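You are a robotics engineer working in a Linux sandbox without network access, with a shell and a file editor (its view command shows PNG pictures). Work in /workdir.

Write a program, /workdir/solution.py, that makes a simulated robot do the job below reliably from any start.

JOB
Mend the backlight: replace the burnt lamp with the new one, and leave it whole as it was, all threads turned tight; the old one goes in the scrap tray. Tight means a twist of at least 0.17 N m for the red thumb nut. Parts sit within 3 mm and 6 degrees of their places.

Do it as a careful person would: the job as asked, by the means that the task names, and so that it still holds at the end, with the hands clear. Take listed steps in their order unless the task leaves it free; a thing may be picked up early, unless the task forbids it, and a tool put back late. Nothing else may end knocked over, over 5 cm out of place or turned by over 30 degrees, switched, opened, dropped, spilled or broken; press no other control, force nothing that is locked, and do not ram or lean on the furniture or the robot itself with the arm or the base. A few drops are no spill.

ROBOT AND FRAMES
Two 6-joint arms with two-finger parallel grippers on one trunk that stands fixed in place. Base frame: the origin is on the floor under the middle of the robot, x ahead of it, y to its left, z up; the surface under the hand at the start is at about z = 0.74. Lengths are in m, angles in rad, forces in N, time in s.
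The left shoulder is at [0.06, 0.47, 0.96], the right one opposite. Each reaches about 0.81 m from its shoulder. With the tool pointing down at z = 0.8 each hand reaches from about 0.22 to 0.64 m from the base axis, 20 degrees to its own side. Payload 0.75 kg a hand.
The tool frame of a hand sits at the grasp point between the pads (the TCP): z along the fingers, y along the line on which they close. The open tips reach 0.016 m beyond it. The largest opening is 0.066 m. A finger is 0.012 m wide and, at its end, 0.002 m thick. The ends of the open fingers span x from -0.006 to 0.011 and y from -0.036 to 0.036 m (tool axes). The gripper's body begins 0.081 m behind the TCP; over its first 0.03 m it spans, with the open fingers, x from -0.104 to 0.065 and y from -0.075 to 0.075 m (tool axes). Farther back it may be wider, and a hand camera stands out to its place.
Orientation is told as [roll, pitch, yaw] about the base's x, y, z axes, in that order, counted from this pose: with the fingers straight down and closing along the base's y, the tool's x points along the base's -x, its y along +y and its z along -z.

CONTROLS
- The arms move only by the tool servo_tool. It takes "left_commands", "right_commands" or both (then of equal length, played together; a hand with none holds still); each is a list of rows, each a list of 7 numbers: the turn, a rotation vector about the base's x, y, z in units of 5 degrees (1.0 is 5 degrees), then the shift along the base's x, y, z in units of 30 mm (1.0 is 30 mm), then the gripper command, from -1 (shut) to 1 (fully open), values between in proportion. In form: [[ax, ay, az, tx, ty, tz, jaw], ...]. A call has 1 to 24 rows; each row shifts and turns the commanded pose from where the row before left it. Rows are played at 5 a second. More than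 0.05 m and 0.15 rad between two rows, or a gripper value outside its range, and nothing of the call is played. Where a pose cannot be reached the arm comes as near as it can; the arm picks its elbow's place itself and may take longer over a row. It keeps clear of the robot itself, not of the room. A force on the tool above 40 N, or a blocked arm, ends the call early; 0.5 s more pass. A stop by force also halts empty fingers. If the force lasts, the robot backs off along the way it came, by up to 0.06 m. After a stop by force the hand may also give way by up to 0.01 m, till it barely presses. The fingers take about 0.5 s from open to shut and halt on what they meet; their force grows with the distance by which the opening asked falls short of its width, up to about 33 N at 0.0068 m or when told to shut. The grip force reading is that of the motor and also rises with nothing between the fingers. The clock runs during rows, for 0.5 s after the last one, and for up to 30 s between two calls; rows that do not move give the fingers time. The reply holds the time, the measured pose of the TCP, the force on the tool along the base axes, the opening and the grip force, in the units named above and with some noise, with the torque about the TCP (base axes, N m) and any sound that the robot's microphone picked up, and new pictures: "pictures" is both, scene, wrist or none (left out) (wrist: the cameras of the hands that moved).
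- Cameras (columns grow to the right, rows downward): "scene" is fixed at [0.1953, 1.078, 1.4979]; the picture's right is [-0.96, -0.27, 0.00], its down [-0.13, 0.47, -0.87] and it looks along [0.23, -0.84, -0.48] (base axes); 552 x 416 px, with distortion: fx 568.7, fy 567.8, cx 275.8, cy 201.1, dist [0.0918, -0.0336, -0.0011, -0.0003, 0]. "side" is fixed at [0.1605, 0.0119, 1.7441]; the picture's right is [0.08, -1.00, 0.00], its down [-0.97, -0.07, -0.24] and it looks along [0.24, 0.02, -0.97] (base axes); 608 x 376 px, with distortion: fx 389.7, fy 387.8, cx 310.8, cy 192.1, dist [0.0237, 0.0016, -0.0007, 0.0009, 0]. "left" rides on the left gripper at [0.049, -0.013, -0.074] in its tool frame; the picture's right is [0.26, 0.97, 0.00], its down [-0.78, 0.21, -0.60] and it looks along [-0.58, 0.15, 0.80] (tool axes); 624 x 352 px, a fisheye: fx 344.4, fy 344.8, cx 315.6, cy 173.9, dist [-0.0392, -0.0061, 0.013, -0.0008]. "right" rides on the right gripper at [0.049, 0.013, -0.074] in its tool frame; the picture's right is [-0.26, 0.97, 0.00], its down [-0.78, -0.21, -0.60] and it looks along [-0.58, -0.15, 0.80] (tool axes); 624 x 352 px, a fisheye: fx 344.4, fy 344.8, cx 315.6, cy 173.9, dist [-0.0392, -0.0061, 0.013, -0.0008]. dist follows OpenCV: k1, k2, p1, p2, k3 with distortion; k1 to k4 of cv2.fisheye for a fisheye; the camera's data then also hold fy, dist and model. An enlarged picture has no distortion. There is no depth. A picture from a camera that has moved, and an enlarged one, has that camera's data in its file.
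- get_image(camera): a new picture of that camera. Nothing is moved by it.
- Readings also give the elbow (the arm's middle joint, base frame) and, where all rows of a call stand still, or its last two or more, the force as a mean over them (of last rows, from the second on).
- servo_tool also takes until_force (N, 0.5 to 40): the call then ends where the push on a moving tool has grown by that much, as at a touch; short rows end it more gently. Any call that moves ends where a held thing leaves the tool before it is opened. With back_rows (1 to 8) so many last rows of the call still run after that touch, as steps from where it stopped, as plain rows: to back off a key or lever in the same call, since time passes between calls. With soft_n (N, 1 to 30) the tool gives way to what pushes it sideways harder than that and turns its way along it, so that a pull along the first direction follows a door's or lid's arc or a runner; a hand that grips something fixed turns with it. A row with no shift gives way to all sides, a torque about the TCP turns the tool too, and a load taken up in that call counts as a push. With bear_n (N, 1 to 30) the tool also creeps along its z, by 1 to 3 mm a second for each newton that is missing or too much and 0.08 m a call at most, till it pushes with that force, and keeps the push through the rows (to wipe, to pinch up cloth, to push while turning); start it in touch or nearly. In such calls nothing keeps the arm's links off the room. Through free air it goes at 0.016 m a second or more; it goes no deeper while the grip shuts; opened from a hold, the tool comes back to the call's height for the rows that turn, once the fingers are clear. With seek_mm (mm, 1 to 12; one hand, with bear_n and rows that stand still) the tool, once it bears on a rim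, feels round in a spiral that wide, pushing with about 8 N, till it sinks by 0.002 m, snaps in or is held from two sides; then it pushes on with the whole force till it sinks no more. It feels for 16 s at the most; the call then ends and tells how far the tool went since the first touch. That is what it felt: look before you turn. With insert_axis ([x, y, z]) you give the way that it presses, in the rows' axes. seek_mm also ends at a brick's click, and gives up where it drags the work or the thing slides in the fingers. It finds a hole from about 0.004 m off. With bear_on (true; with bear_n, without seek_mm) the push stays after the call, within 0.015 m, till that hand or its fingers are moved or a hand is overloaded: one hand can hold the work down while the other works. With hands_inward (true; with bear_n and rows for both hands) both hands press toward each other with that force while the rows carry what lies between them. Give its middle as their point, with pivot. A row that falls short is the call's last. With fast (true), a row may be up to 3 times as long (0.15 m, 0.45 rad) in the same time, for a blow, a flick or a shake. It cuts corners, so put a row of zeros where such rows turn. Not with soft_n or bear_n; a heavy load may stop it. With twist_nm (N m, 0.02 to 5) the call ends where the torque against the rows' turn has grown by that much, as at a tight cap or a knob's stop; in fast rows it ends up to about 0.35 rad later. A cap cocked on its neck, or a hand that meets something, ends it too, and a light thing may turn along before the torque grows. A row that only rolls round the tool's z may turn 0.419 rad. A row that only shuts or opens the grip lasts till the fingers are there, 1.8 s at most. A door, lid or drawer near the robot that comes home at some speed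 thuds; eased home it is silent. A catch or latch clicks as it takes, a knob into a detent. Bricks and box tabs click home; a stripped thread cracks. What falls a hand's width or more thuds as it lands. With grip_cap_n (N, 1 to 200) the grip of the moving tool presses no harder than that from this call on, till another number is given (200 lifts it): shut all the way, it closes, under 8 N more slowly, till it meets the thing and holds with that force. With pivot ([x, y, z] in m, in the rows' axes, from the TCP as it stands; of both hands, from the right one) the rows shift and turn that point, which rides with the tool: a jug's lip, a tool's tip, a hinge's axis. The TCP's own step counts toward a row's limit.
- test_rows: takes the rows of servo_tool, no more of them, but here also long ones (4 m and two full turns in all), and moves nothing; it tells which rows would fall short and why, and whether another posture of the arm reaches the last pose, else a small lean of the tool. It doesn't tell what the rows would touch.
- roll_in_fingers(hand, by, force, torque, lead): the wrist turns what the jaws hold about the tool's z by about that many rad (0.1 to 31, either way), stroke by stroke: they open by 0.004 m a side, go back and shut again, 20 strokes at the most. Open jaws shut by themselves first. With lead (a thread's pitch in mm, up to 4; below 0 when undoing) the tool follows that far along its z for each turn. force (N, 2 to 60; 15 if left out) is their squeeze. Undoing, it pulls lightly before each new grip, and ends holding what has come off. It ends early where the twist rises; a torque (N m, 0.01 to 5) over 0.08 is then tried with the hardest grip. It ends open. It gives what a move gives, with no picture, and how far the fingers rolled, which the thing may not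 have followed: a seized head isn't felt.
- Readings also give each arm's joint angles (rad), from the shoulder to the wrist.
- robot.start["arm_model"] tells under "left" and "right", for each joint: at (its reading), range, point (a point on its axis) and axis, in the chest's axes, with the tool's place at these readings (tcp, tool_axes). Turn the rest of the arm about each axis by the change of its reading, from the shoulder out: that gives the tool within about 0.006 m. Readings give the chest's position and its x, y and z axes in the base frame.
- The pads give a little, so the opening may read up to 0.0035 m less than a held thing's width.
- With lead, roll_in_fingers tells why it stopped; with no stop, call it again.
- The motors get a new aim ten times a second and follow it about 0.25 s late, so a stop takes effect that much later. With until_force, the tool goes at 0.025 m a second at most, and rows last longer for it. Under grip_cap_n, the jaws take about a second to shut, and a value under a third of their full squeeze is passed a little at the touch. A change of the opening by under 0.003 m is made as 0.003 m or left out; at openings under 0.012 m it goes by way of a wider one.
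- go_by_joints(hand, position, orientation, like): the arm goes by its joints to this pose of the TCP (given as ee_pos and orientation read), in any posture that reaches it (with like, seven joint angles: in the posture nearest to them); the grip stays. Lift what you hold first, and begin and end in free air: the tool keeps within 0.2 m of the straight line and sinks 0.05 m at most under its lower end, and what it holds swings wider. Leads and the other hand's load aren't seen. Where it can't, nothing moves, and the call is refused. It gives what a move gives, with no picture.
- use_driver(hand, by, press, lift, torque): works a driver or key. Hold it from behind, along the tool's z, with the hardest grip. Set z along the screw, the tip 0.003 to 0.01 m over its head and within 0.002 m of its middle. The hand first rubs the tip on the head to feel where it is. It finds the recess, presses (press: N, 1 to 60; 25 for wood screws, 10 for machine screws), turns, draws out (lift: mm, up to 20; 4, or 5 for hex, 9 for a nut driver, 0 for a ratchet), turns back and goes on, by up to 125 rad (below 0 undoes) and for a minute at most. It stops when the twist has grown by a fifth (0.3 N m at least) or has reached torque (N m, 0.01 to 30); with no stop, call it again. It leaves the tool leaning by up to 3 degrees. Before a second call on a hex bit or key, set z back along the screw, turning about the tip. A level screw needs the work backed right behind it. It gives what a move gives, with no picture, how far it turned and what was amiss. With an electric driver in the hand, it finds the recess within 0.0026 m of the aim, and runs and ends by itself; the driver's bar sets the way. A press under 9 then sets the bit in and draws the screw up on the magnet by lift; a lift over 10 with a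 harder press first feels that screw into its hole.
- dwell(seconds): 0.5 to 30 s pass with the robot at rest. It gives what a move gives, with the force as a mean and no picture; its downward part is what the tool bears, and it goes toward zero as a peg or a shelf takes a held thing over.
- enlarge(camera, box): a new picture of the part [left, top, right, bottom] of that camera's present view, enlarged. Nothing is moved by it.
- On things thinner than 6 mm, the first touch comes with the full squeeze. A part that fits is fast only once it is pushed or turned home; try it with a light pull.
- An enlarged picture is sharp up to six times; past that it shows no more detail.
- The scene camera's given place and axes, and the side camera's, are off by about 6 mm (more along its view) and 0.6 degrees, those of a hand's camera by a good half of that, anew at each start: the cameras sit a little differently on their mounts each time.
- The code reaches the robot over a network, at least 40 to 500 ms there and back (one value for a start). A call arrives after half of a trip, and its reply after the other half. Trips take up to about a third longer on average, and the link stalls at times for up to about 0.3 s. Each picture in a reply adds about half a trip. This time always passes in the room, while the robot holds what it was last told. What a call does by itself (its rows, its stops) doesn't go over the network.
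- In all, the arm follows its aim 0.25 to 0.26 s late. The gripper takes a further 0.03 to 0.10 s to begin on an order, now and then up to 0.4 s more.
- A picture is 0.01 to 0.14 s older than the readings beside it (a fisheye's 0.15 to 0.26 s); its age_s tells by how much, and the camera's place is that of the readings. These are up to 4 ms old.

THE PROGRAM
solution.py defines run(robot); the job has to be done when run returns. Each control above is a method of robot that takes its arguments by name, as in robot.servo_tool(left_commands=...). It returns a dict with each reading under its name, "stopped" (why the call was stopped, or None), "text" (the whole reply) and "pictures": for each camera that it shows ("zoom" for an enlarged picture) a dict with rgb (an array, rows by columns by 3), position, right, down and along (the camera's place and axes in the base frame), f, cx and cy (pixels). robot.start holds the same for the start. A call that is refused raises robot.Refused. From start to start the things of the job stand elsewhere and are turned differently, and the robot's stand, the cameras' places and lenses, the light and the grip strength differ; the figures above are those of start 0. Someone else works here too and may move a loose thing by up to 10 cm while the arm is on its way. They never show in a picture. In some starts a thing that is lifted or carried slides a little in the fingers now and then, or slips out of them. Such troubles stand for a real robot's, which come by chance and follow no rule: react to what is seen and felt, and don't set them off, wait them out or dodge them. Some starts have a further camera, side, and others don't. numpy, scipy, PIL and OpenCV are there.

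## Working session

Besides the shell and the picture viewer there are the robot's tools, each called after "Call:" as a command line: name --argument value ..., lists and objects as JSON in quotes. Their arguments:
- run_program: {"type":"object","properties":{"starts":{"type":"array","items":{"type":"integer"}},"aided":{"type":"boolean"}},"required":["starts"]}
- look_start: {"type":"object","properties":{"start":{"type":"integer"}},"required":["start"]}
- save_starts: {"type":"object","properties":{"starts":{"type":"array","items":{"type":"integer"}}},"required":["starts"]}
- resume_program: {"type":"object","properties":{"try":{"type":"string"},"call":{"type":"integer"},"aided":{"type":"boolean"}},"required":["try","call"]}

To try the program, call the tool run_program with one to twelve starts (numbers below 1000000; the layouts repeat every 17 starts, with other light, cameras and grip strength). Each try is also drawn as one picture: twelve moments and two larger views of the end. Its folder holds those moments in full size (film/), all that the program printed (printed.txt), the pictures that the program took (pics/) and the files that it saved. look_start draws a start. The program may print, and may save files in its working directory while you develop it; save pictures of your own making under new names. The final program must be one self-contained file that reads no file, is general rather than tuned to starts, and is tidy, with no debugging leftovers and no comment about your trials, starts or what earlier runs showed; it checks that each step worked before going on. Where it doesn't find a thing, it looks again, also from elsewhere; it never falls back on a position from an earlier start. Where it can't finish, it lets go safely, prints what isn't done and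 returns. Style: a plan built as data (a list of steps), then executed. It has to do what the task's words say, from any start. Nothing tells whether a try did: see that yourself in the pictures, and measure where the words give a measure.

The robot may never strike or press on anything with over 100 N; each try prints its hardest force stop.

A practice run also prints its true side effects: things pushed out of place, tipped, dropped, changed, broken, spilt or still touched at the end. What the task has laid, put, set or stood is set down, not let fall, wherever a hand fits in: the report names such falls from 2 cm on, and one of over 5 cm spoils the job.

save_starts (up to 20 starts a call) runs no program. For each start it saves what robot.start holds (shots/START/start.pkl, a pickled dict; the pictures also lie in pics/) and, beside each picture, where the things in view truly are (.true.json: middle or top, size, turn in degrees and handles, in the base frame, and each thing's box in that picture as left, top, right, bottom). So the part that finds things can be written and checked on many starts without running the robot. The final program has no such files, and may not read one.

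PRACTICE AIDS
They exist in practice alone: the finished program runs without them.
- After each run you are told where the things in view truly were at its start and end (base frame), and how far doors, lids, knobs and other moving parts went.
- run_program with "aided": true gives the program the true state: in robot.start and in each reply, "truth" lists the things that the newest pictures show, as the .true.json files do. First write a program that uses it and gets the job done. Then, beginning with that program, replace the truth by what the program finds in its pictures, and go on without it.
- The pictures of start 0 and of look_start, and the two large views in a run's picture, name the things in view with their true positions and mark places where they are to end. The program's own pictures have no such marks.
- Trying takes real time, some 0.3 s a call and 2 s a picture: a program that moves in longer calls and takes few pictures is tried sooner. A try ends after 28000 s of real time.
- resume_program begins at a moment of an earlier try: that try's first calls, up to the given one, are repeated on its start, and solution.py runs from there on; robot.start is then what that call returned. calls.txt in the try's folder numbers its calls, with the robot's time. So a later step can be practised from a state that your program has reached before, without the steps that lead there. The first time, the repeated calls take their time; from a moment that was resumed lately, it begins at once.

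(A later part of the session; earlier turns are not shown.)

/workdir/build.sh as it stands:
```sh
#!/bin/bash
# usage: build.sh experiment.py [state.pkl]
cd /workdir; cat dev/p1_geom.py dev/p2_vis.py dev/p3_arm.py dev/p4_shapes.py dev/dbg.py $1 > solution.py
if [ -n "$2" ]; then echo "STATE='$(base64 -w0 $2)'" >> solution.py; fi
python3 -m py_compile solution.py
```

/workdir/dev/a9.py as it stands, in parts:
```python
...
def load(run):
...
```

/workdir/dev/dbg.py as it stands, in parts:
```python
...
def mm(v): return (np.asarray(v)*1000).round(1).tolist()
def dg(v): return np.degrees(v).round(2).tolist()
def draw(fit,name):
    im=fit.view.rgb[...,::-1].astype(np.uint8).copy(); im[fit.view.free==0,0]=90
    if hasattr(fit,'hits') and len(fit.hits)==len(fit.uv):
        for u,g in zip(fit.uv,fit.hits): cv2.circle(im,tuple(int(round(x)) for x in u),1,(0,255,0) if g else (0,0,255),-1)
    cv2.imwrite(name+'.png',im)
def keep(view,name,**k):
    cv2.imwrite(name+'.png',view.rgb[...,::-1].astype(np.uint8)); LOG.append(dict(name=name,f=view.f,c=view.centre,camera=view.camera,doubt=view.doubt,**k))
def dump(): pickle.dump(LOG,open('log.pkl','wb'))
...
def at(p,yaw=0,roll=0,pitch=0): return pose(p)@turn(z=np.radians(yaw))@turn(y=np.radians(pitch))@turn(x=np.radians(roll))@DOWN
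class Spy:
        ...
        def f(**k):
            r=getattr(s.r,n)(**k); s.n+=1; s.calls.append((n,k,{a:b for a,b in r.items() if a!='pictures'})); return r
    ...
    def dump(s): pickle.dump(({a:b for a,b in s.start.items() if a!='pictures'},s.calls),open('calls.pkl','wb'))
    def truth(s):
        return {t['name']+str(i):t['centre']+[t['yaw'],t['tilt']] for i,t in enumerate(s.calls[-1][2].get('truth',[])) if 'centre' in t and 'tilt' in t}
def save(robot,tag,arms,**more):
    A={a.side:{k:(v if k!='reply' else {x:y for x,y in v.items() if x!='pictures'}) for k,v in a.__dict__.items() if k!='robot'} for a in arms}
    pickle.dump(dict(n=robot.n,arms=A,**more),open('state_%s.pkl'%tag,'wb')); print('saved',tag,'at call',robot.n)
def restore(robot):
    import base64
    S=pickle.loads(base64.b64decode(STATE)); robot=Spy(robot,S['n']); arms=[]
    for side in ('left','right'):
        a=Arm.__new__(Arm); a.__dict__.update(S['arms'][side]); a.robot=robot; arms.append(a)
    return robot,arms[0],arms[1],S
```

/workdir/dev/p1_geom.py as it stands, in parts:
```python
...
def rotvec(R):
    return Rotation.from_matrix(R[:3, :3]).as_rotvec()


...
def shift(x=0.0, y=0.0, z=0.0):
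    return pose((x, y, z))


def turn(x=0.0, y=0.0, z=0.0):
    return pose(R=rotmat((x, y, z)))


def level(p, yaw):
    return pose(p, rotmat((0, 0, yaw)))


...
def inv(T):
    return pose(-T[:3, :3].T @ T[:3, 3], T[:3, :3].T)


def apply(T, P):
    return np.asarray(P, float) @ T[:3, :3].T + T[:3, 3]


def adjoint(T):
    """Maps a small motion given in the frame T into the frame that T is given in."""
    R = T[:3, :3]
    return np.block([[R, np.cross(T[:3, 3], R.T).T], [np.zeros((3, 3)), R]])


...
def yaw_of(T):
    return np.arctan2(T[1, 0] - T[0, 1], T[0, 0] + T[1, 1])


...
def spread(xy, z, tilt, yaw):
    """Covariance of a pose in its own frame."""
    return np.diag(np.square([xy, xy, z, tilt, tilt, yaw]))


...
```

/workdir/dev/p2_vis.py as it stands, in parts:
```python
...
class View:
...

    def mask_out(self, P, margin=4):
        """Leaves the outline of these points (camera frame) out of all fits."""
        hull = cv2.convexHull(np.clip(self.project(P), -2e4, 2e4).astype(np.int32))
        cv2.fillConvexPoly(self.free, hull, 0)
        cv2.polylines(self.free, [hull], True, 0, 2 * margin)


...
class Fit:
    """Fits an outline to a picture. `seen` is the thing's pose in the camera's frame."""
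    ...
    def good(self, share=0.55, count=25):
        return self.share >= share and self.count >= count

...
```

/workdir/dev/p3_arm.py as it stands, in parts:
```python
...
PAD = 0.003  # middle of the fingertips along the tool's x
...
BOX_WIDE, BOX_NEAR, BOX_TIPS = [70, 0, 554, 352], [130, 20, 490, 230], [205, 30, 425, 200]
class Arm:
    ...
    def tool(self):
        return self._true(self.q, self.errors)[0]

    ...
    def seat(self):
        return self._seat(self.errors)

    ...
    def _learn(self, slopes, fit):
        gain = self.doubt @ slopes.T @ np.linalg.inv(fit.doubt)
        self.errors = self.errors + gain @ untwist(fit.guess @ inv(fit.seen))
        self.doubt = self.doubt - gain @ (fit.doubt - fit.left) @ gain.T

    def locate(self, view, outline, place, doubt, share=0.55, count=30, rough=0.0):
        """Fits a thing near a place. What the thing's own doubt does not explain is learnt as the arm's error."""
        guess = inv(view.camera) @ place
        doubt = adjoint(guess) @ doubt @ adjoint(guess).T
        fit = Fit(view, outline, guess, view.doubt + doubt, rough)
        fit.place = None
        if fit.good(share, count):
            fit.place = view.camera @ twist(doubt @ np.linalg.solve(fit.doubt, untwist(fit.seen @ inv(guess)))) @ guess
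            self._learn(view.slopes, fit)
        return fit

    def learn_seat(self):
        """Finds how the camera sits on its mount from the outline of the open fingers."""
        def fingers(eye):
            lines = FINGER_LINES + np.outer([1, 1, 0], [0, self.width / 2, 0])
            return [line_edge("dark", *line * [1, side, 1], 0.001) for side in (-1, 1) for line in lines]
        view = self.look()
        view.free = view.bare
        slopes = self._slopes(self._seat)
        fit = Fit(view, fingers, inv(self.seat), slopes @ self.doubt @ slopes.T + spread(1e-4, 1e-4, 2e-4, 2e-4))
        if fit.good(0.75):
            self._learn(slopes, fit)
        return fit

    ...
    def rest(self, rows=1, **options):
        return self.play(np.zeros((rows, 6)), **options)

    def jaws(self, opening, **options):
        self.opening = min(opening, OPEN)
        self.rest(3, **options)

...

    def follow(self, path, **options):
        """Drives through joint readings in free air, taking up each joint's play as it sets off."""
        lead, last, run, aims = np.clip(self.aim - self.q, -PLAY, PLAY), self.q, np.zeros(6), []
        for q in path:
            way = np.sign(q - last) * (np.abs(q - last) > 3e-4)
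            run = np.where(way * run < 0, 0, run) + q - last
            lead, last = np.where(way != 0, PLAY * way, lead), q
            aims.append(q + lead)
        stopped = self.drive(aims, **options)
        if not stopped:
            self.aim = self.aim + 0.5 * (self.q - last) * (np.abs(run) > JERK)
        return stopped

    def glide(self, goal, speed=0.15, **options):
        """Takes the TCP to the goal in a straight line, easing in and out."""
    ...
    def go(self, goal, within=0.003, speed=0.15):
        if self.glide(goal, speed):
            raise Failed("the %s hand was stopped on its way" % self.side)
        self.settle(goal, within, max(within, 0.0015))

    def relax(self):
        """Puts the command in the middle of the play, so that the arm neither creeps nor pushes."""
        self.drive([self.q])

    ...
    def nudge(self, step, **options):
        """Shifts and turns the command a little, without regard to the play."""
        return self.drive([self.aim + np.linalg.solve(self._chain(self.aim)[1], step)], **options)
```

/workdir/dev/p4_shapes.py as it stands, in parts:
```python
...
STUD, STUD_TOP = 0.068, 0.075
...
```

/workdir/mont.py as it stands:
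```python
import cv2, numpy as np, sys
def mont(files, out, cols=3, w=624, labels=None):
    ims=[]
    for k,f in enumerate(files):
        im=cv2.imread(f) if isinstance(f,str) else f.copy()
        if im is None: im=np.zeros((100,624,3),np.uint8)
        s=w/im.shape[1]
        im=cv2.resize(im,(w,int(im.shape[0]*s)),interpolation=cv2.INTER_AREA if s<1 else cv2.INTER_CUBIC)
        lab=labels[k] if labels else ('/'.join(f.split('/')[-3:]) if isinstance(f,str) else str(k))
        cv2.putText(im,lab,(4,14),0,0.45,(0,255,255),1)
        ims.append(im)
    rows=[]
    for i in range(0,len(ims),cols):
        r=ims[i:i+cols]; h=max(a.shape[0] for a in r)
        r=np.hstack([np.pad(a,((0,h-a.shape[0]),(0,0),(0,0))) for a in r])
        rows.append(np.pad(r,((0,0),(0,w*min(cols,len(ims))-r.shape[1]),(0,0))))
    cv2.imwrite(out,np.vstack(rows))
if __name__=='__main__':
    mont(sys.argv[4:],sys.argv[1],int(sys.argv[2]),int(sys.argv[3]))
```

View /workdir/view/m.png

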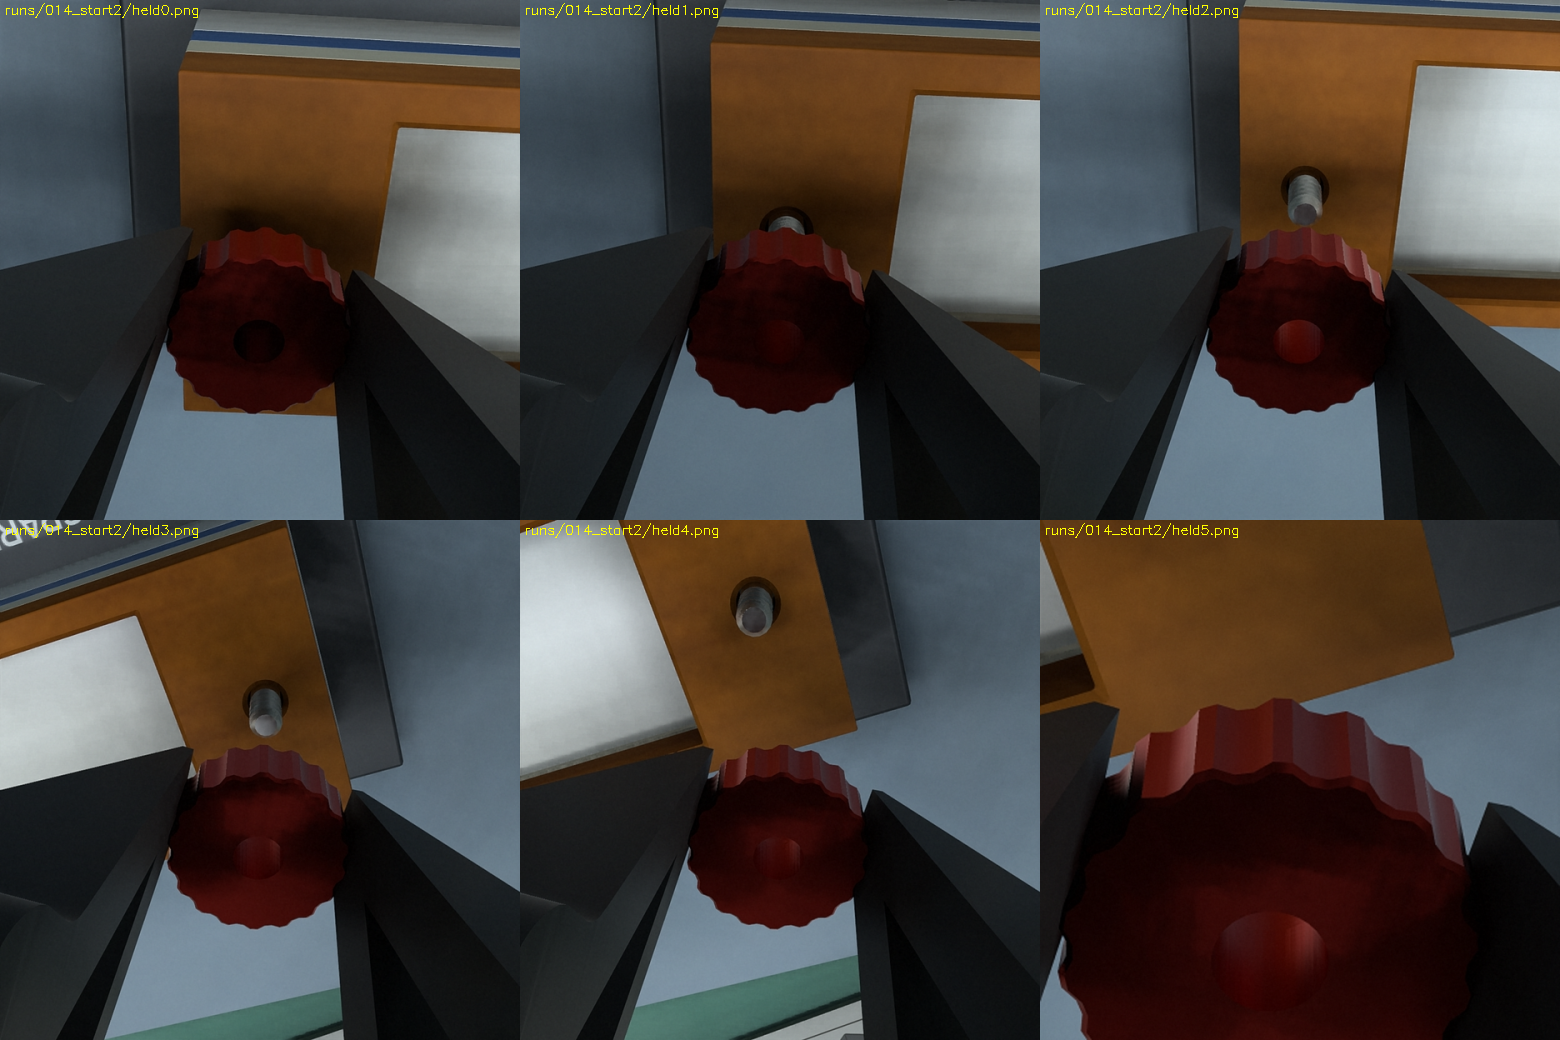

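```bash
cd /workdir && python3 - <<'EOF'
s=open('dev/p3_arm.py').read()
s=s.replace('''    def follow(self, path, **options):
        """Drives through joint readings in free air, taking up each joint's play as it sets off."""''','''    def follow(self, path, free=True, **options):
        """Drives through joint readings, taking up each joint's play as it sets off."""''')
s=s.replace("        if not stopped:\n            self.aim = self.aim + 0.5","        if free and not stopped:\n            self.aim = self.aim + 0.5")
a=s.index('    def locate(self'); b=s.index('    def learn_seat(self')
s=s[:a]+'''    def learn_from(self, view, outline, place):
        """Fits a thing of known place, and learns the arm's errors from it."""
        fit = Fit(view, outline, inv(view.camera) @ place, view.doubt)
        if fit.good(0.55, 40):
            self._learn(view.slopes, fit)
        return fit

'''+s[b:]
open('dev/p3_arm.py','w').write(s)
s=open('dev/p2_vis.py').read()
s=s.replace('''    def mask_out(self''','''    def fit(self, outline, place, doubt, rough=0.0):
        """Fits a thing near a place in the room; the doubt is that of the place, in the thing's own frame."""
        guess = inv(self.camera) @ place
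        fit = Fit(self, outline, guess, self.doubt + adjoint(guess) @ doubt @ adjoint(guess).T, rough)
        fit.place = self.camera @ fit.seen
        return fit

    def mask_out(self''')
open('dev/p2_vis.py','w').write(s)
EOF
cat > dev/e9.py <<'EOF'
def run(robot):
    robot,L,R,S=restore(robot); B=S['B']; yaw=S['yaw']
    def st(tag): print('  ',tag,'nut',mm((L.tool@H)[:3,3]-tip),'w',L.width,'F',L.force,'Tz',L.reply['left_ft_torque'][2],L.reply['stopped'])
    H=shift(0,0,0.020)@turn(x=np.pi)
    def look(tag):
        v=L.look(); f=v.fit(whole_outline,B,spread(0.002,0,0,0.02))
        g0=inv(L.seat)@H; g=Fit(v,nut_outline,g0,adjoint(g0)@spread(0.002,0.002,0.02,0.001)@adjoint(g0).T,0.0003)
        if tag: draw(g,tag)
        T=robot.truth()
        print('look',round(f.share,2),mm(f.place[:3,3]),dg(yaw_of(f.place)),'hold',round(g.share,2),mm((L.seat@g.seen)[:3,3]),dg(rotvec(L.seat@g.seen@turn(x=np.pi))),[x for k,x in T.items() if 'base' in k])
        return f.place,L.seat@g.seen
    for d in ((0,0),(1,0),(-1,0),(0,1),(0,-1),(2,0),(-2,0),(0,2),(0,-2),(3,0),(0,3)):
        B,H=look('h%d%d'%d); tip=apply(B,[-STUD,0,STUD_TOP]); B=level(B[:3,3],yaw_of(B))
        G=at(tip+np.r_[d,4]*0.001,yaw); G=shift(*(G[:3,3]-(G@H)[:3,3]))@G
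        k=robot.n; L.go(G,0.0005,0.05); print(d,'calls',robot.n-k); st('hover')
        L.glide(shift(z=-0.005)@G,0.01,free=False); st('-1')
        L.nudge(np.array([0,0,-0.005,0,0,0])); L.rest(); st('-6')
        L.nudge(np.array([0,0,-0.005,0,0,0])); L.rest(); st('-11')
        L.glide(shift(z=0.012)@L.tool,0.03); 
    robot.dump()
EOF
./build.sh dev/e9.py runs/014_start2/state_held.pkl
```

```text
(no output)
```

Call:
resume_program --try "014_start2" --call 90 --aided true

```text
start 2: the program ran to its end; ended at 323 s after 149 calls; force stops 0; side effects: lb nut0 is still touched; picture: runs/015_start2/film.png
truly, at the start (base frame, m): new lamp middle [0.342, -0.13, 0.753], turned -7.0 degrees; white reflector middle [0.475, 0.14, 0.774], turned -90.0 degrees; blue diffuser frame middle [0.475, 0.14, 0.788], turned -90.0 degrees; opal pane middle [0.475, 0.14, 0.796], turned -90.0 degrees; wooden field frame middle [0.475, 0.14, 0.806], turned -90.0 degrees; red thumb nut middle [0.475, 0.208, 0.819], turned -90.0 degrees; red thumb nut middle [0.475, 0.072, 0.819], turned -90.0 degrees; scrap tray top [0.52, -0.095, 0.752], turned 90.0 degrees; backlight base middle [0.475, 0.14, 0.786], turned -90.0 degrees; repair kit board middle [0.45, 0.14, 0.748], turned -90.0 degrees; scrap tray middle [0.52, -0.095, 0.76], turned -90.0 degrees; backlight leaflet middle [0.748, 0.089, 0.873], turned -81.0 degrees
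truly, at the end (base frame, m): new lamp middle [0.342, -0.13, 0.753], turned -7.0 degrees; white reflector middle [0.476, 0.14, 0.774], turned -90.0 degrees; blue diffuser frame middle [0.476, 0.14, 0.788], turned -90.0 degrees; opal pane middle [0.476, 0.14, 0.796], turned -90.0 degrees; wooden field frame middle [0.476, 0.14, 0.806], turned -90.0 degrees; red thumb nut middle [0.484, 0.208, 0.839], turned -131.0 degrees; red thumb nut middle [0.475, 0.072, 0.819], turned -90.0 degrees; scrap tray top [0.52, -0.095, 0.752], turned 90.0 degrees; backlight base middle [0.476, 0.14, 0.786], turned -90.0 degrees; repair kit board middle [0.45, 0.14, 0.748], turned -90.0 degrees; backlight leaflet middle [0.748, 0.089, 0.873], turned -81.0 degrees; scrap tray middle [0.52, -0.095, 0.76], turned -90.0 degrees; checkered cloth middle [0.779, 0.527, 0.762], its own corners [[0.739, 0.54, 0.741], [0.687, 0.487, 0.772], [0.774, 0.432, 0.741], [0.828, 0.593, 0.746]], 22% lying open
.1] Tz 0.01 None
look 0.78 [477.9, 139.3, 748.5] -90.07 hold 0.86 [-5.1, 1.2, 23.0] [-0.34, 0.02, -0.0] [[0.475, 0.14, 0.786, -90.0, 0]]
(2, 0) calls 4
   hover nut [2.1, -0.3, 4.6] w 0.0226 F [ 1.4 -0.9  2.8] Tz 0.08 None
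   -1 nut [1.0, 1.1, -0.9] w 0.0226 F [ 0.9 -0.2  2.6] Tz 0.01 None
   -6 nut [1.2, 1.1, -5.3] w 0.0226 F [-0.3  0.7  4.2] Tz 0.03 None
   -11 nut [3.2, -0.2, -6.1] w 0.0226 F [-0.8  0.6 10.8] Tz 0.0 None
look 0.81 [477.8, 139.3, 748.3] -90.1 hold 0.88 [-5.1, 1.2, 23.0] [-0.67, 0.18, -0.0] [[0.475, 0.14, 0.786, -90.0, 0]]
(-2, 0) calls 2
   hover nut [-2.0, 0.4, 5.0] w 0.0226 F [-2.1  1.3  2.4] Tz 0.06 None
   -1 nut [-2.3, -0.9, -1.0] w 0.0226 F [1.3 0.1 2.5] Tz 0.0 None
   -6 nut [-2.6, -1.1, -5.7] w 0.0226 F [ 0.3 -0.3  2.8] Tz 0.04 None
   -11 nut [-2.3, -0.9, -8.7] w 0.0226 F [-0.1  0.3  7.1] Tz 0.05 None
look 0.78 [477.6, 139.3, 748.3] -90.06 hold 0.88 [-5.0, 1.2, 23.0] [-1.02, 0.33, -0.0] [[0.475, 0.14, 0.786, -90.0, 0]]
(0, 2) calls 9
   hover nut [-0.3, 3.6, 3.3] w 0.0226 F [-0.1  0.8  2. ] Tz 0.03 None
   -1 nut [-1.1, 1.4, -0.7] w 0.0226 F [-4.6  3.2  2.1] Tz -0.03 None
   -6 nut [0.9, -0.0, -4.7] w 0.0226 F [-1.6  0.7  1.8] Tz -0.05 None
   -11 nut [1.5, -0.9, -5.9] w 0.0226 F [ 1.  -0.5  9.4] Tz -0.02 None
look 0.78 [477.7, 139.4, 748.4] -90.07 hold 0.9 [-5.0, 1.2, 22.9] [-1.34, 0.47, -0.0] [[0.476, 0.14, 0.786, -90.0, 0]]
(0, -2) calls 9
   hover nut [-0.8, -1.2, 4.4] w 0.0226 F [ 1.  -0.2  3.6] Tz 0.01 None
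   -1 nut [-0.5, -0.4, -2.0] w 0.0226 F [-6.7  4.4  0.6] Tz 0.02 None
   -6 nut [0.6, -1.3, -5.6] w 0.0226 F [-5.1  4.5  2.3] Tz 0.01 None
   -11 nut [1.9, -2.1, -5.7] w 0.0226 F [-4.6  3.8  8.5] Tz 0.0 None
look 0.79 [477.8, 139.4, 748.2] -90.09 hold 0.9 [-4.8, 1.2, 22.8] [-1.64, 0.58, -0.0] [[0.476, 0.14, 0.786, -90.0, 0]]
(3, 0) calls 1
   hover nut [2.6, -0.2, 5.5] w 0.0226 F [-2.5  1.4  2. ] Tz -0.03 None
   -1 nut [4.7, -1.0, -0.2] w 0.0226 F [-0.6 -0.4  2.8] Tz -0.01 None
   -6 nut [4.7, -1.1, -5.1] w 0.0226 F [-0.5 -0.6  1.9] Tz -0.02 None
   -11 nut [6.5, -1.7, -6.3] w 0.0226 F [-2.   0.4  7.2] Tz 0.04 None
look 0.91 [477.6, 139.5, 747.9] -90.09 hold 0.9 [-4.3, 1.4, 21.6] [-1.93, 0.72, -0.0] [[0.476, 0.14, 0.786, -90.0, 0]]
(0, 3) calls 9
   hover nut [-0.2, 4.1, 3.8] w 0.0226 F [-1.7  2.3  2.1] Tz 0.01 None
   -1 nut [-0.4, 3.7, -2.2] w 0.0226 F [-5.1  3.8  3.3] Tz 0.0 None
   -6 nut [2.0, 2.4, -3.0] w 0.0226 F [-4.7  4.3  8.1] Tz -0.01 None
   -11 nut [4.4, 1.2, -4.8] w 0.0226 F [-3.5  1.9 11.7] Tz 0.03 None
```

```bash
cd /workdir && cut -c1-200 runs/015_start2/printed.txt | head -45
```

```text
look 0.75 [477.6, 139.4, 748.4] -90.05 hold 0.84 [-1.6, 0.1, 21.7] [0.08, 0.05, 0.0] [[0.475, 0.14, 0.786, -90.0, 0]]
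(0, 0) calls 9
   hover nut [-0.5, -1.2, 3.0] w 0.0228 F [-4.4  2.1  0.9] Tz 0.06 None
   -1 nut [0.5, -0.4, -0.1] w 0.0228 F [ 1.3 -0.4  2.9] Tz 0.01 None
   -6 nut [1.8, -0.7, -2.0] w 0.0228 F [-0.1 -0.1  9.7] Tz 0.0 None
   -11 nut [4.1, -1.6, -3.0] w 0.0228 F [-0.9  1.3 14.1] Tz 0.04 None
look 0.78 [477.5, 139.3, 748.2] -90.0 hold 0.86 [-2.3, 0.2, 21.6] [0.15, -0.1, -0.0] [[0.475, 0.14, 0.786, -90.0, 0]]
(1, 0) calls 9
   hover nut [1.6, 0.8, 4.7] w 0.0228 F [-1.  -0.1  2.1] Tz 0.01 None
   -1 nut [0.8, 0.7, 0.6] w 0.0228 F [ 1.9 -0.9  2.9] Tz 0.0 None
   -6 nut [0.9, 1.0, -2.4] w 0.0228 F [ 1.6 -0.9  7. ] Tz 0.03 None
   -11 nut [1.7, 0.1, -2.6] w 0.0228 F [-1.   0.  12.9] Tz 0.02 None
look 0.77 [477.7, 139.4, 748.2] -90.0 hold 0.89 [-2.3, 0.2, 21.5] [0.25, -0.24, -0.0] [[0.475, 0.14, 0.786, -90.0, 0]]
(-1, 0) calls 2
   hover nut [-1.2, -0.2, 5.1] w 0.0228 F [-1.2  1.5  0.5] Tz 0.04 None
   -1 nut [-2.0, -0.6, 0.8] w 0.0228 F [ 1.4 -0.7  1.9] Tz 0.0 None
   -6 nut [-1.8, -0.4, -4.6] w 0.0228 F [ 0.7 -0.7  3.1] Tz -0.01 None
   -11 nut [-1.4, -0.1, -6.5] w 0.0226 F [ 0.7 -0.1 11. ] Tz 0.01 None
look 0.77 [477.8, 139.2, 748.5] -90.07 hold 0.93 [-2.6, 0.2, 21.4] [0.37, -0.38, -0.0] [[0.475, 0.14, 0.786, -90.0, 0]]
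(0, 1) calls 9
   hover nut [-0.3, 1.0, 5.8] w 0.0226 F [ 0.4 -0.8  3. ] Tz 0.03 None
   -1 nut [-0.1, 0.6, -0.0] w 0.0226 F [-2.8  1.7  2.6] Tz 0.03 None
   -6 nut [1.3, -0.1, -2.5] w 0.0226 F [-1.6  1.   4.6] Tz 0.02 None
   -11 nut [2.7, -0.9, -2.8] w 0.0226 F [-1.5 -0.2 10.4] Tz 0.02 None
look 0.79 [477.6, 139.2, 748.4] -90.04 hold 0.63 [-4.8, 0.9, 23.7] [0.03, -0.14, -0.0] [[0.475, 0.14, 0.786, -90.0, 0]]
(0, -1) calls 9
   hover nut [-2.0, -0.4, 4.6] w 0.0226 F [-0.4  0.   2.6] Tz 0.03 None
   -1 nut [-1.7, 0.1, -3.1] w 0.0226 F [-3.8  2.8  1.7] Tz 0.07 None
   -6 nut [-1.3, -0.6, -5.2] w 0.0226 F [-5.2  2.8  7.5] Tz 0.0 None
   -11 nut [-0.2, -1.1, -6.4] w 0.0226 F [-2.6  0.5 11.1] Tz 0.01 None
look 0.78 [477.9, 139.3, 748.5] -90.07 hold 0.86 [-5.1, 1.2, 23.0] [-0.34, 0.02, -0.0] [[0.475, 0.14, 0.786, -90.0, 0]]
(2, 0) calls 4
   hover nut [2.1, -0.3, 4.6] w 0.0226 F [ 1.4 -0.9  2.8] Tz 0.08 None
   -1 nut [1.0, 1.1, -0.9] w 0.0226 F [ 0.9 -0.2  2.6] Tz 0.01 None
   -6 nut [1.2, 1.1, -5.3] w 0.0226 F [-0.3  0.7  4.2] Tz 0.03 None
   -11 nut [3.2, -0.2, -6.1] w 0.0226 F [-0.8  0.6 10.8] Tz 0.0 None
look 0.81 [477.8, 139.3, 748.3] -90.1 hold 0.88 [-5.1, 1.2, 23.0] [-0.67, 0.18, -0.0] [[0.475, 0.14, 0.786, -90.0, 0]]
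(-2, 0) calls 2
   hover nut [-2.0, 0.4, 5.0] w 0.0226 F [-2.1  1.3  2.4] Tz 0.06 None
   -1 nut [-2.3, -0.9, -1.0] w 0.0226 F [1.3 0.1 2.5] Tz 0.0 None
   -6 nut [-2.6, -1.1, -5.7] w 0.0226 F [ 0.3 -0.3  2.8] Tz 0.04 None
   -11 nut [-2.3, -0.9, -8.7] w 0.0226 F [-0.1  0.3  7.1] Tz 0.05 None
look 0.78 [477.6, 139.3, 748.3] -90.06 hold 0.88 [-5.0, 1.2, 23.0] [-1.02, 0.33, -0.0] [[0.475, 0.14, 0.786, -90.0, 0]]
(0, 2) calls 9
   hover nut [-0.3, 3.6, 3.3] w 0.0226 F [-0.1  0.8  2. ] Tz 0.03 None
```

```bash
cd /workdir && python3 mont.py view/m.png 4 390 runs/015_start2/h00.png runs/015_start2/h10.png runs/015_start2/h01.png runs/015_start2/h0-1.png runs/015_start2/h20.png runs/015_start2/h02.png runs/015_start2/h30.png runs/015_start2/h03.png; python3 - <<'EOF'
import pickle
s,c=pickle.load(open('/workdir/runs/015_start2/calls.pkl','rb'))
for n,k,r in c:
    if 'truth' in r and n=='enlarge': print([ (t['centre'],t['tilt'],t['yaw']) for t in r['truth'] if 'nut' in t['name']][0])
print([ (n,'truth' in r) for n,k,r in c[:8]])
EOF
```

```text
([0.474, 0.209, 0.855], 1, -135.0)
([0.478, 0.208, 0.84], 6, -132.0)
([0.477, 0.209, 0.84], 7, -132.0)
([0.475, 0.208, 0.84], 6, -132.0)
([0.48, 0.207, 0.841], 8, -132.0)
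([0.478, 0.208, 0.839], 18, -131.0)
([0.481, 0.209, 0.84], 17, -131.0)
([0.477, 0.207, 0.837], 17, -131.0)
([0.48, 0.208, 0.84], 17, -131.0)
([0.48, 0.207, 0.84], 17, -131.0)
([0.486, 0.207, 0.839], 16, -131.0)
[('enlarge', True), ('servo_tool', True), ('servo_tool', True), ('servo_tool', True), ('servo_tool', True), ('servo_tool', True), ('servo_tool', True), ('servo_tool', True)]
```

View /workdir/view/m.png

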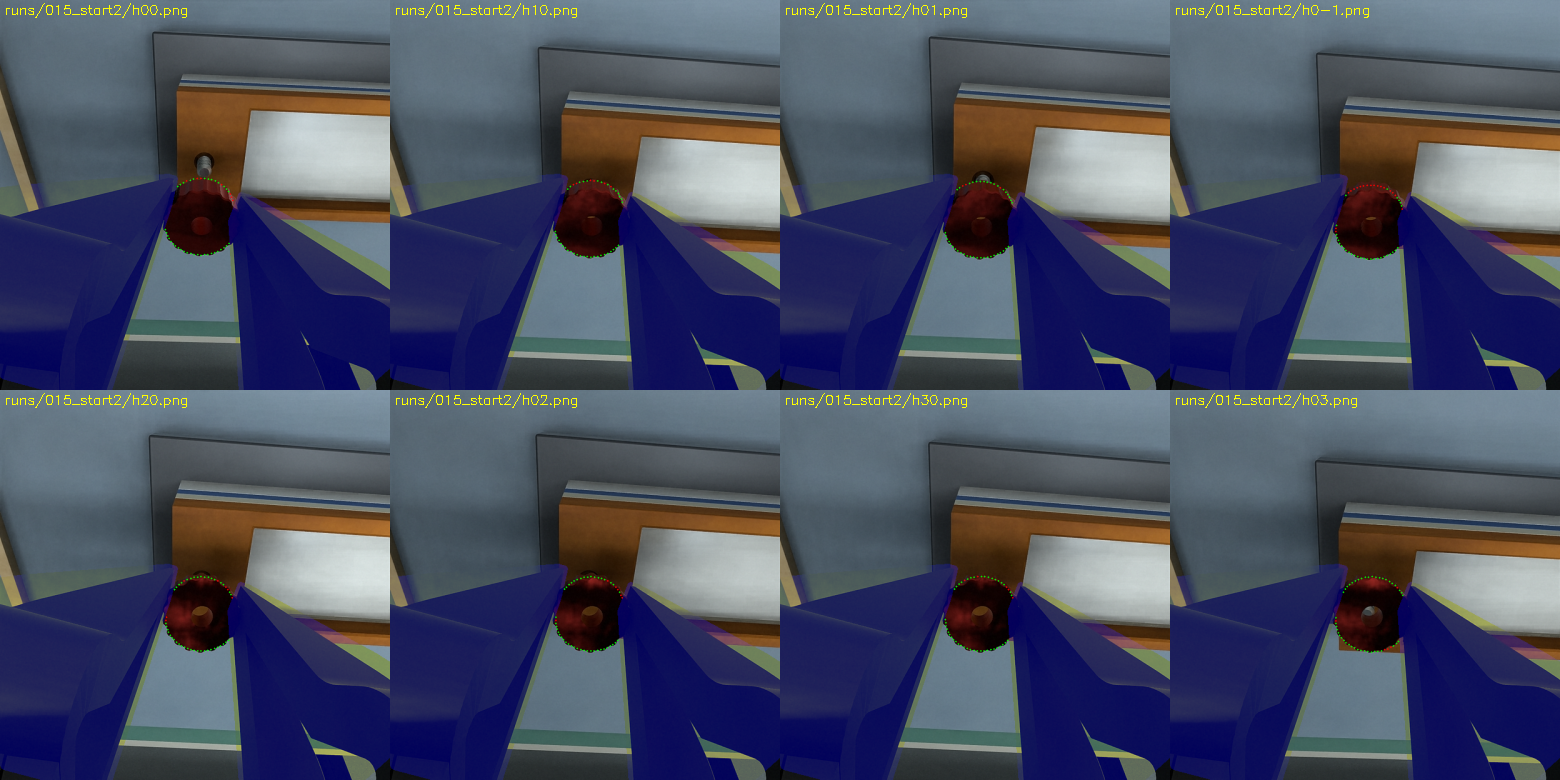

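```bash
cd /workdir && cat > dev/e9.py <<'EOF'
def run(robot):
    robot,L,R,S=restore(robot); B=S['B']; yaw=S['yaw']
    n=apply(B,[-STUD,0,0.064+0.0064])
    G=at(n,yaw)@shift(-PAD,0,-0.0165); L.go(G,0.001); L.relax(); L.jaws(0); L.glide(shift(z=0.015)@L.tool,0.03)
    def st(tag): print('  ',tag,'nut',mm((L.tool@H)[:3,3]-tip),'Fz',L.force[2],L.reply['stopped'] or '',end=' |')
    H=shift(PAD,0,0.0165)@turn(x=np.pi)
    def look(tag):
        v=L.look(); f=v.fit(whole_outline,B,spread(0.002,0,0,0.02))
        g0=inv(L.seat)@H; g=Fit(v,nut_outline,g0,adjoint(g0)@spread(0.002,0.002,0.05,0.001)@adjoint(g0).T,0.0003)
        if tag: draw(g,tag)
        T=robot.truth()
        print('\nlook',round(f.share,2),mm(f.place[:3,3]),'hold',round(g.share,2),mm((L.seat@g.seen)[:3,3]),dg(rotvec(L.seat@g.seen@turn(x=np.pi))),[x for k,x in T.items() if 'nut' in k][0])
        return f.place,L.seat@g.seen
    for i,d in enumerate(((0,0),(1,0),(-1,0),(0,1),(0,-1),(2,0),(-2,0),(0,2),(0,-2),(3,0),(0,3),(-3,0),(0,-3))):
        B,H=look('h%d%d'%d); tip=apply(B,[-STUD,0,STUD_TOP]); B=level(B[:3,3],yaw_of(B))
        if i==0: save(robot,'held',[L,R],B=B,yaw=yaw,H=H)
        G=at(tip+np.r_[d,4]*0.001,yaw); G=shift(*(G[:3,3]-(G@H)[:3,3]))@G
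        k=robot.n; L.go(G,0.0008,0.05); print(d,'calls',robot.n-k,end=''); st('hover')
        L.glide(shift(z=-0.004)@G,0.01,free=False); st('0')
        for z in (-2,-4,-6):
            L.nudge(np.array([0,0,-0.002,0,0,0])); st(z)
        L.glide(shift(z=0.012)@L.tool,0.03); 
    robot.dump()
EOF
./build.sh dev/e9.py runs/013_start2/state_s10.pkl
```

```text
(no output)
```

Call:
resume_program --try "013_start2" --call 84 --aided true

```text
start 2: the program ran to its end; ended at 291 s after 135 calls; force stops 0; side effects: lb nut0 is still touched; picture: runs/016_start2/film.png
truly, at the start (base frame, m): new lamp middle [0.342, -0.13, 0.753], turned -7.0 degrees; white reflector middle [0.475, 0.14, 0.774], turned -90.0 degrees; blue diffuser frame middle [0.475, 0.14, 0.788], turned -90.0 degrees; opal pane middle [0.475, 0.14, 0.796], turned -90.0 degrees; wooden field frame middle [0.475, 0.14, 0.806], turned -90.0 degrees; red thumb nut middle [0.475, 0.208, 0.819], turned -90.0 degrees; red thumb nut middle [0.475, 0.072, 0.819], turned -90.0 degrees; scrap tray top [0.52, -0.095, 0.752], turned 90.0 degrees; backlight base middle [0.475, 0.14, 0.786], turned -90.0 degrees; repair kit board middle [0.45, 0.14, 0.748], turned -90.0 degrees; scrap tray middle [0.52, -0.095, 0.76], turned -90.0 degrees; backlight leaflet middle [0.748, 0.089, 0.873], turned -81.0 degrees
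truly, at the end (base frame, m): new lamp middle [0.342, -0.13, 0.753], turned -7.0 degrees; white reflector middle [0.475, 0.14, 0.774], turned -90.0 degrees; blue diffuser frame middle [0.475, 0.14, 0.788], turned -90.0 degrees; opal pane middle [0.475, 0.14, 0.796], turned -90.0 degrees; wooden field frame middle [0.475, 0.14, 0.806], turned -90.0 degrees; red thumb nut middle [0.478, 0.204, 0.842], turned -131.0 degrees; red thumb nut middle [0.475, 0.072, 0.819], turned -90.0 degrees; scrap tray top [0.52, -0.095, 0.752], turned 90.0 degrees; backlight base middle [0.475, 0.14, 0.786], turned -90.0 degrees; repair kit board middle [0.45, 0.14, 0.748], turned -90.0 degrees; backlight leaflet middle [0.748, 0.089, 0.873], turned -81.0 degrees; scrap tray middle [0.52, -0.095, 0.76], turned -90.0 degrees
9.5, 748.5] hold 0.88 [2.1, -0.0, 16.6] [1.23, -1.7, -0.01] [0.477, 0.208, 0.842, -130.0, 3]
(2, 0) calls 4   hover nut [2.2, -0.2, 3.2] Fz 2.4  |   0 nut [2.5, -1.1, 1.1] Fz 3.5  |   -2 nut [2.2, -0.8, -2.0] Fz 2.7  |   -4 nut [2.6, -1.0, -2.0] Fz 5.5  |   -6 nut [3.1, -1.4, -2.1] Fz 8.9  |
look 0.77 [477.5, 139.3, 748.4] hold 0.88 [2.0, -0.1, 16.8] [1.49, -2.02, -0.01] [0.481, 0.207, 0.841, -130.0, 3]
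(-2, 0) calls 3   hover nut [-2.4, -0.7, 3.7] Fz 2.5  |   0 nut [-2.2, 0.7, -0.1] Fz 1.2  |   -2 nut [-1.9, 0.3, -1.4] Fz 1.9  |   -4 nut [-0.8, -0.5, -2.0] Fz 1.9  |   -6 nut [-0.0, -0.6, -2.1] Fz 3.0  |
look 0.76 [477.6, 139.3, 748.6] hold 0.88 [2.0, -0.0, 16.7] [1.27, -2.05, -0.01] [0.476, 0.207, 0.841, -130.0, 2]
(0, 2) calls 2   hover nut [0.2, 1.7, 4.9] Fz 2.9  |   0 nut [-1.3, 1.9, -0.2] Fz 1.0  |   -2 nut [-0.2, 1.2, -2.1] Fz 2.5  |   -4 nut [-0.2, 1.1, -2.6] Fz 4.7  |   -6 nut [-0.3, 0.8, -2.8] Fz 6.2  |
look 0.76 [477.6, 139.5, 748.3] hold 0.9 [2.0, 0.0, 16.8] [1.06, -2.09, -0.02] [0.476, 0.209, 0.84, -130.0, 3]
(0, -2) calls 3   hover nut [0.3, -2.3, 3.0] Fz 3.1  |   0 nut [0.2, -2.5, -0.1] Fz 3.1  |   -2 nut [0.7, -2.2, -2.0] Fz 5.6  |   -4 nut [0.9, -2.2, -2.2] Fz 8.0  |   -6 nut [1.1, -2.4, -2.1] Fz 9.5  |
look 0.77 [477.8, 139.5, 748.3] hold 0.88 [2.3, -0.0, 16.4] [0.9, -2.35, -0.02] [0.478, 0.207, 0.839, -130.0, 3]
(3, 0) calls 8   hover nut [2.8, -0.6, 3.5] Fz 3.0  |   0 nut [3.1, -0.4, 0.8] Fz 3.3  |   -2 nut [2.7, -0.4, -1.3] Fz 2.0  |   -4 nut [3.0, -0.4, -1.5] Fz 8.8  |   -6 nut [3.7, -0.4, -1.7] Fz 10.2  |
look 0.77 [477.7, 139.4, 748.1] hold 0.88 [2.1, -0.0, 16.5] [1.05, -2.52, -0.02] [0.48, 0.208, 0.841, -131.0, 3]
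(0, 3) calls 1   hover nut [0.6, 2.5, 4.9] Fz -2.2  |   0 nut [0.4, 3.0, -0.4] Fz 3.1  |   -2 nut [0.7, 2.7, -1.4] Fz 3.5  |   -4 nut [0.9, 2.6, -1.5] Fz 6.8  |   -6 nut [1.8, 1.9, -1.7] Fz 8.0  |
look 0.77 [477.6, 139.0, 748.3] hold 0.93 [2.2, -0.1, 16.4] [1.29, -2.68, -0.02] [0.479, 0.21, 0.842, -131.0, 2]
(-3, 0) calls 2   hover nut [-2.5, 0.0, 3.9] Fz 1.6  |   0 nut [-2.8, 0.4, -0.8] Fz 2.3  |   -2 nut [-1.5, -0.3, -0.9] Fz 2.0  |   -4 nut [-1.1, -0.4, -2.2] Fz 4.8  |   -6 nut [-0.9, -0.3, -2.5] Fz 7.6  |
look 0.77 [477.7, 139.1, 748.5] hold 0.93 [2.0, 0.0, 16.6] [1.05, -2.51, -0.02] [0.476, 0.208, 0.841, -130.0, 3]
(0, -3) calls 9   hover nut [0.3, -3.1, 5.1] Fz 1.8  |   0 nut [-1.0, -2.3, -1.8] Fz 2.4  |   -2 nut [-0.9, -2.4, -1.9] Fz 6.1  |   -4 nut [-0.4, -2.6, -2.0] Fz 8.0  |   -6 nut [-0.0, -3.0, -2.1] Fz 10.8  |
```

```bash
cd /workdir && cut -c1-260 runs/016_start2/printed.txt | head -18
```

```text
look 0.78 [477.6, 139.6, 748.2] hold 0.86 [2.1, 0.1, 17.2] [0.26, 0.08, -0.0] [0.474, 0.208, 0.839, -131.0, 1]
saved held at call 89
(0, 0) calls 3   hover nut [0.2, -0.4, 3.0] Fz 2.0  |   0 nut [-0.1, -0.7, 0.3] Fz 2.9  |   -2 nut [0.0, -0.7, -1.0] Fz 1.9  |   -4 nut [0.4, -0.7, -2.2] Fz 4.5  |   -6 nut [0.8, -0.9, -2.3] Fz 7.8  |
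look 0.77 [477.4, 139.5, 748.6] hold 0.83 [2.1, 0.1, 17.2] [0.39, -0.13, -0.0] [0.477, 0.208, 0.842, -130.0, 1]
(1, 0) calls 9   hover nut [0.9, 3.1, 3.4] Fz 2.5  |   0 nut [-1.7, -0.6, -2.4] Fz 1.0  |   -2 nut [-0.9, -1.3, -2.6] Fz 4.4  |   -4 nut [-0.8, -1.2, -2.7] Fz 7.9  |   -6 nut [-0.4, -1.4, -3.1] Fz 11.0  |
look 0.76 [477.7, 139.1, 748.6] hold 0.86 [2.1, 0.0, 16.9] [0.75, -0.58, -0.0] [0.477, 0.207, 0.84, -130.0, 3]
(-1, 0) calls 2   hover nut [-1.5, -0.0, 4.1] Fz 2.5  |   0 nut [-1.5, -0.5, 0.3] Fz 0.7  |   -2 nut [-1.4, -0.7, -1.0] Fz 1.7  |   -4 nut [-0.6, -1.2, -1.3] Fz 3.8  |   -6 nut [0.3, -1.6, -2.3] Fz 4.3  |
look 0.77 [477.6, 139.4, 748.4] hold 0.83 [2.0, 0.0, 16.9] [0.99, -0.98, -0.0] [0.477, 0.206, 0.84, -130.0, 2]
(0, 1) calls 3   hover nut [-0.6, 0.5, 4.6] Fz 2.1  |   0 nut [-0.4, 1.6, -0.8] Fz 2.8  |   -2 nut [0.1, 1.4, -1.6] Fz 2.8  |   -4 nut [0.2, 1.3, -2.5] Fz 8.9  |   -6 nut [0.4, 1.2, -2.6] Fz 9.4  |
look 0.77 [477.6, 139.3, 748.3] hold 0.9 [2.0, -0.0, 16.8] [1.27, -1.42, -0.0] [0.476, 0.21, 0.842, -130.0, 3]
(0, -1) calls 4   hover nut [0.2, -0.8, 3.4] Fz 2.6  |   0 nut [0.4, -1.3, 0.9] Fz 2.7  |   -2 nut [0.4, -1.5, -1.0] Fz 2.1  |   -4 nut [0.8, -1.5, -2.0] Fz 5.4  |   -6 nut [1.0, -1.6, -2.1] Fz 7.9  |
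look 0.76 [477.7, 139.5, 748.5] hold 0.88 [2.1, -0.0, 16.6] [1.23, -1.7, -0.01] [0.477, 0.208, 0.842, -130.0, 3]
(2, 0) calls 4   hover nut [2.2, -0.2, 3.2] Fz 2.4  |   0 nut [2.5, -1.1, 1.1] Fz 3.5  |   -2 nut [2.2, -0.8, -2.0] Fz 2.7  |   -4 nut [2.6, -1.0, -2.0] Fz 5.5  |   -6 nut [3.1, -1.4, -2.1] Fz 8.9  |
look 0.77 [477.5, 139.3, 748.4] hold 0.88 [2.0, -0.1, 16.8] [1.49, -2.02, -0.01] [0.481, 0.207, 0.841, -130.0, 3]
(-2, 0) calls 3   hover nut [-2.4, -0.7, 3.7] Fz 2.5  |   0 nut [-2.2, 0.7, -0.1] Fz 1.2  |   -2 nut [-1.9, 0.3, -1.4] Fz 1.9  |   -4 nut [-0.8, -0.5, -2.0] Fz 1.9  |   -6 nut [-0.0, -0.6, -2.1] Fz 3.0  |
look 0.76 [477.6, 139.3, 748.6] hold 0.88 [2.0, -0.0, 16.7] [1.27, -2.05, -0.01] [0.476, 0.207, 0.841, -130.0, 2]
(0, 2) calls 2   hover nut [0.2, 1.7, 4.9] Fz 2.9  |   0 nut [-1.3, 1.9, -0.2] Fz 1.0  |   -2 nut [-0.2, 1.2, -2.1] Fz 2.5  |   -4 nut [-0.2, 1.1, -2.6] Fz 4.7  |   -6 nut [-0.3, 0.8, -2.8] Fz 6.2  |
```

```bash
cd /workdir && cat > dev/e10.py <<'EOF'
def run(robot):
    robot,L,R,S=restore(robot); B=S['B']; yaw=S['yaw']; H=S['H']; tip=apply(B,[-STUD,0,STUD_TOP])
    rng=np.random.default_rng(0)
    for i in range(36):
        d=np.array([i%6-2.5-1,i//6-2.5])*0.6
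        G=at(tip+np.r_[d,2]*0.001,yaw); G=shift(*(G[:3,3]-(G@H)[:3,3]))@G
        L.glide(shift(z=0.005)@G,0.05); L.glide(G,0.02); a=(L.tool@H)[:3,3]-tip
        L.glide(shift(z=-0.0075)@L.tool,0.01,free=False); b=(L.tool@H)[:3,3]-tip
        print(i,mm(a),mm(b),L.force)
        if b[2]<-0.004: v=L.look(BOX_TIPS); keep(v,'in%d'%i); print([x for k,x in robot.truth().items() if 'nut' in k][0])
        L.glide(shift(z=0.008)@L.tool,0.03)
    robot.dump()
EOF
./build.sh dev/e10.py runs/016_start2/state_held.pkl
```

```text
(no output)
```

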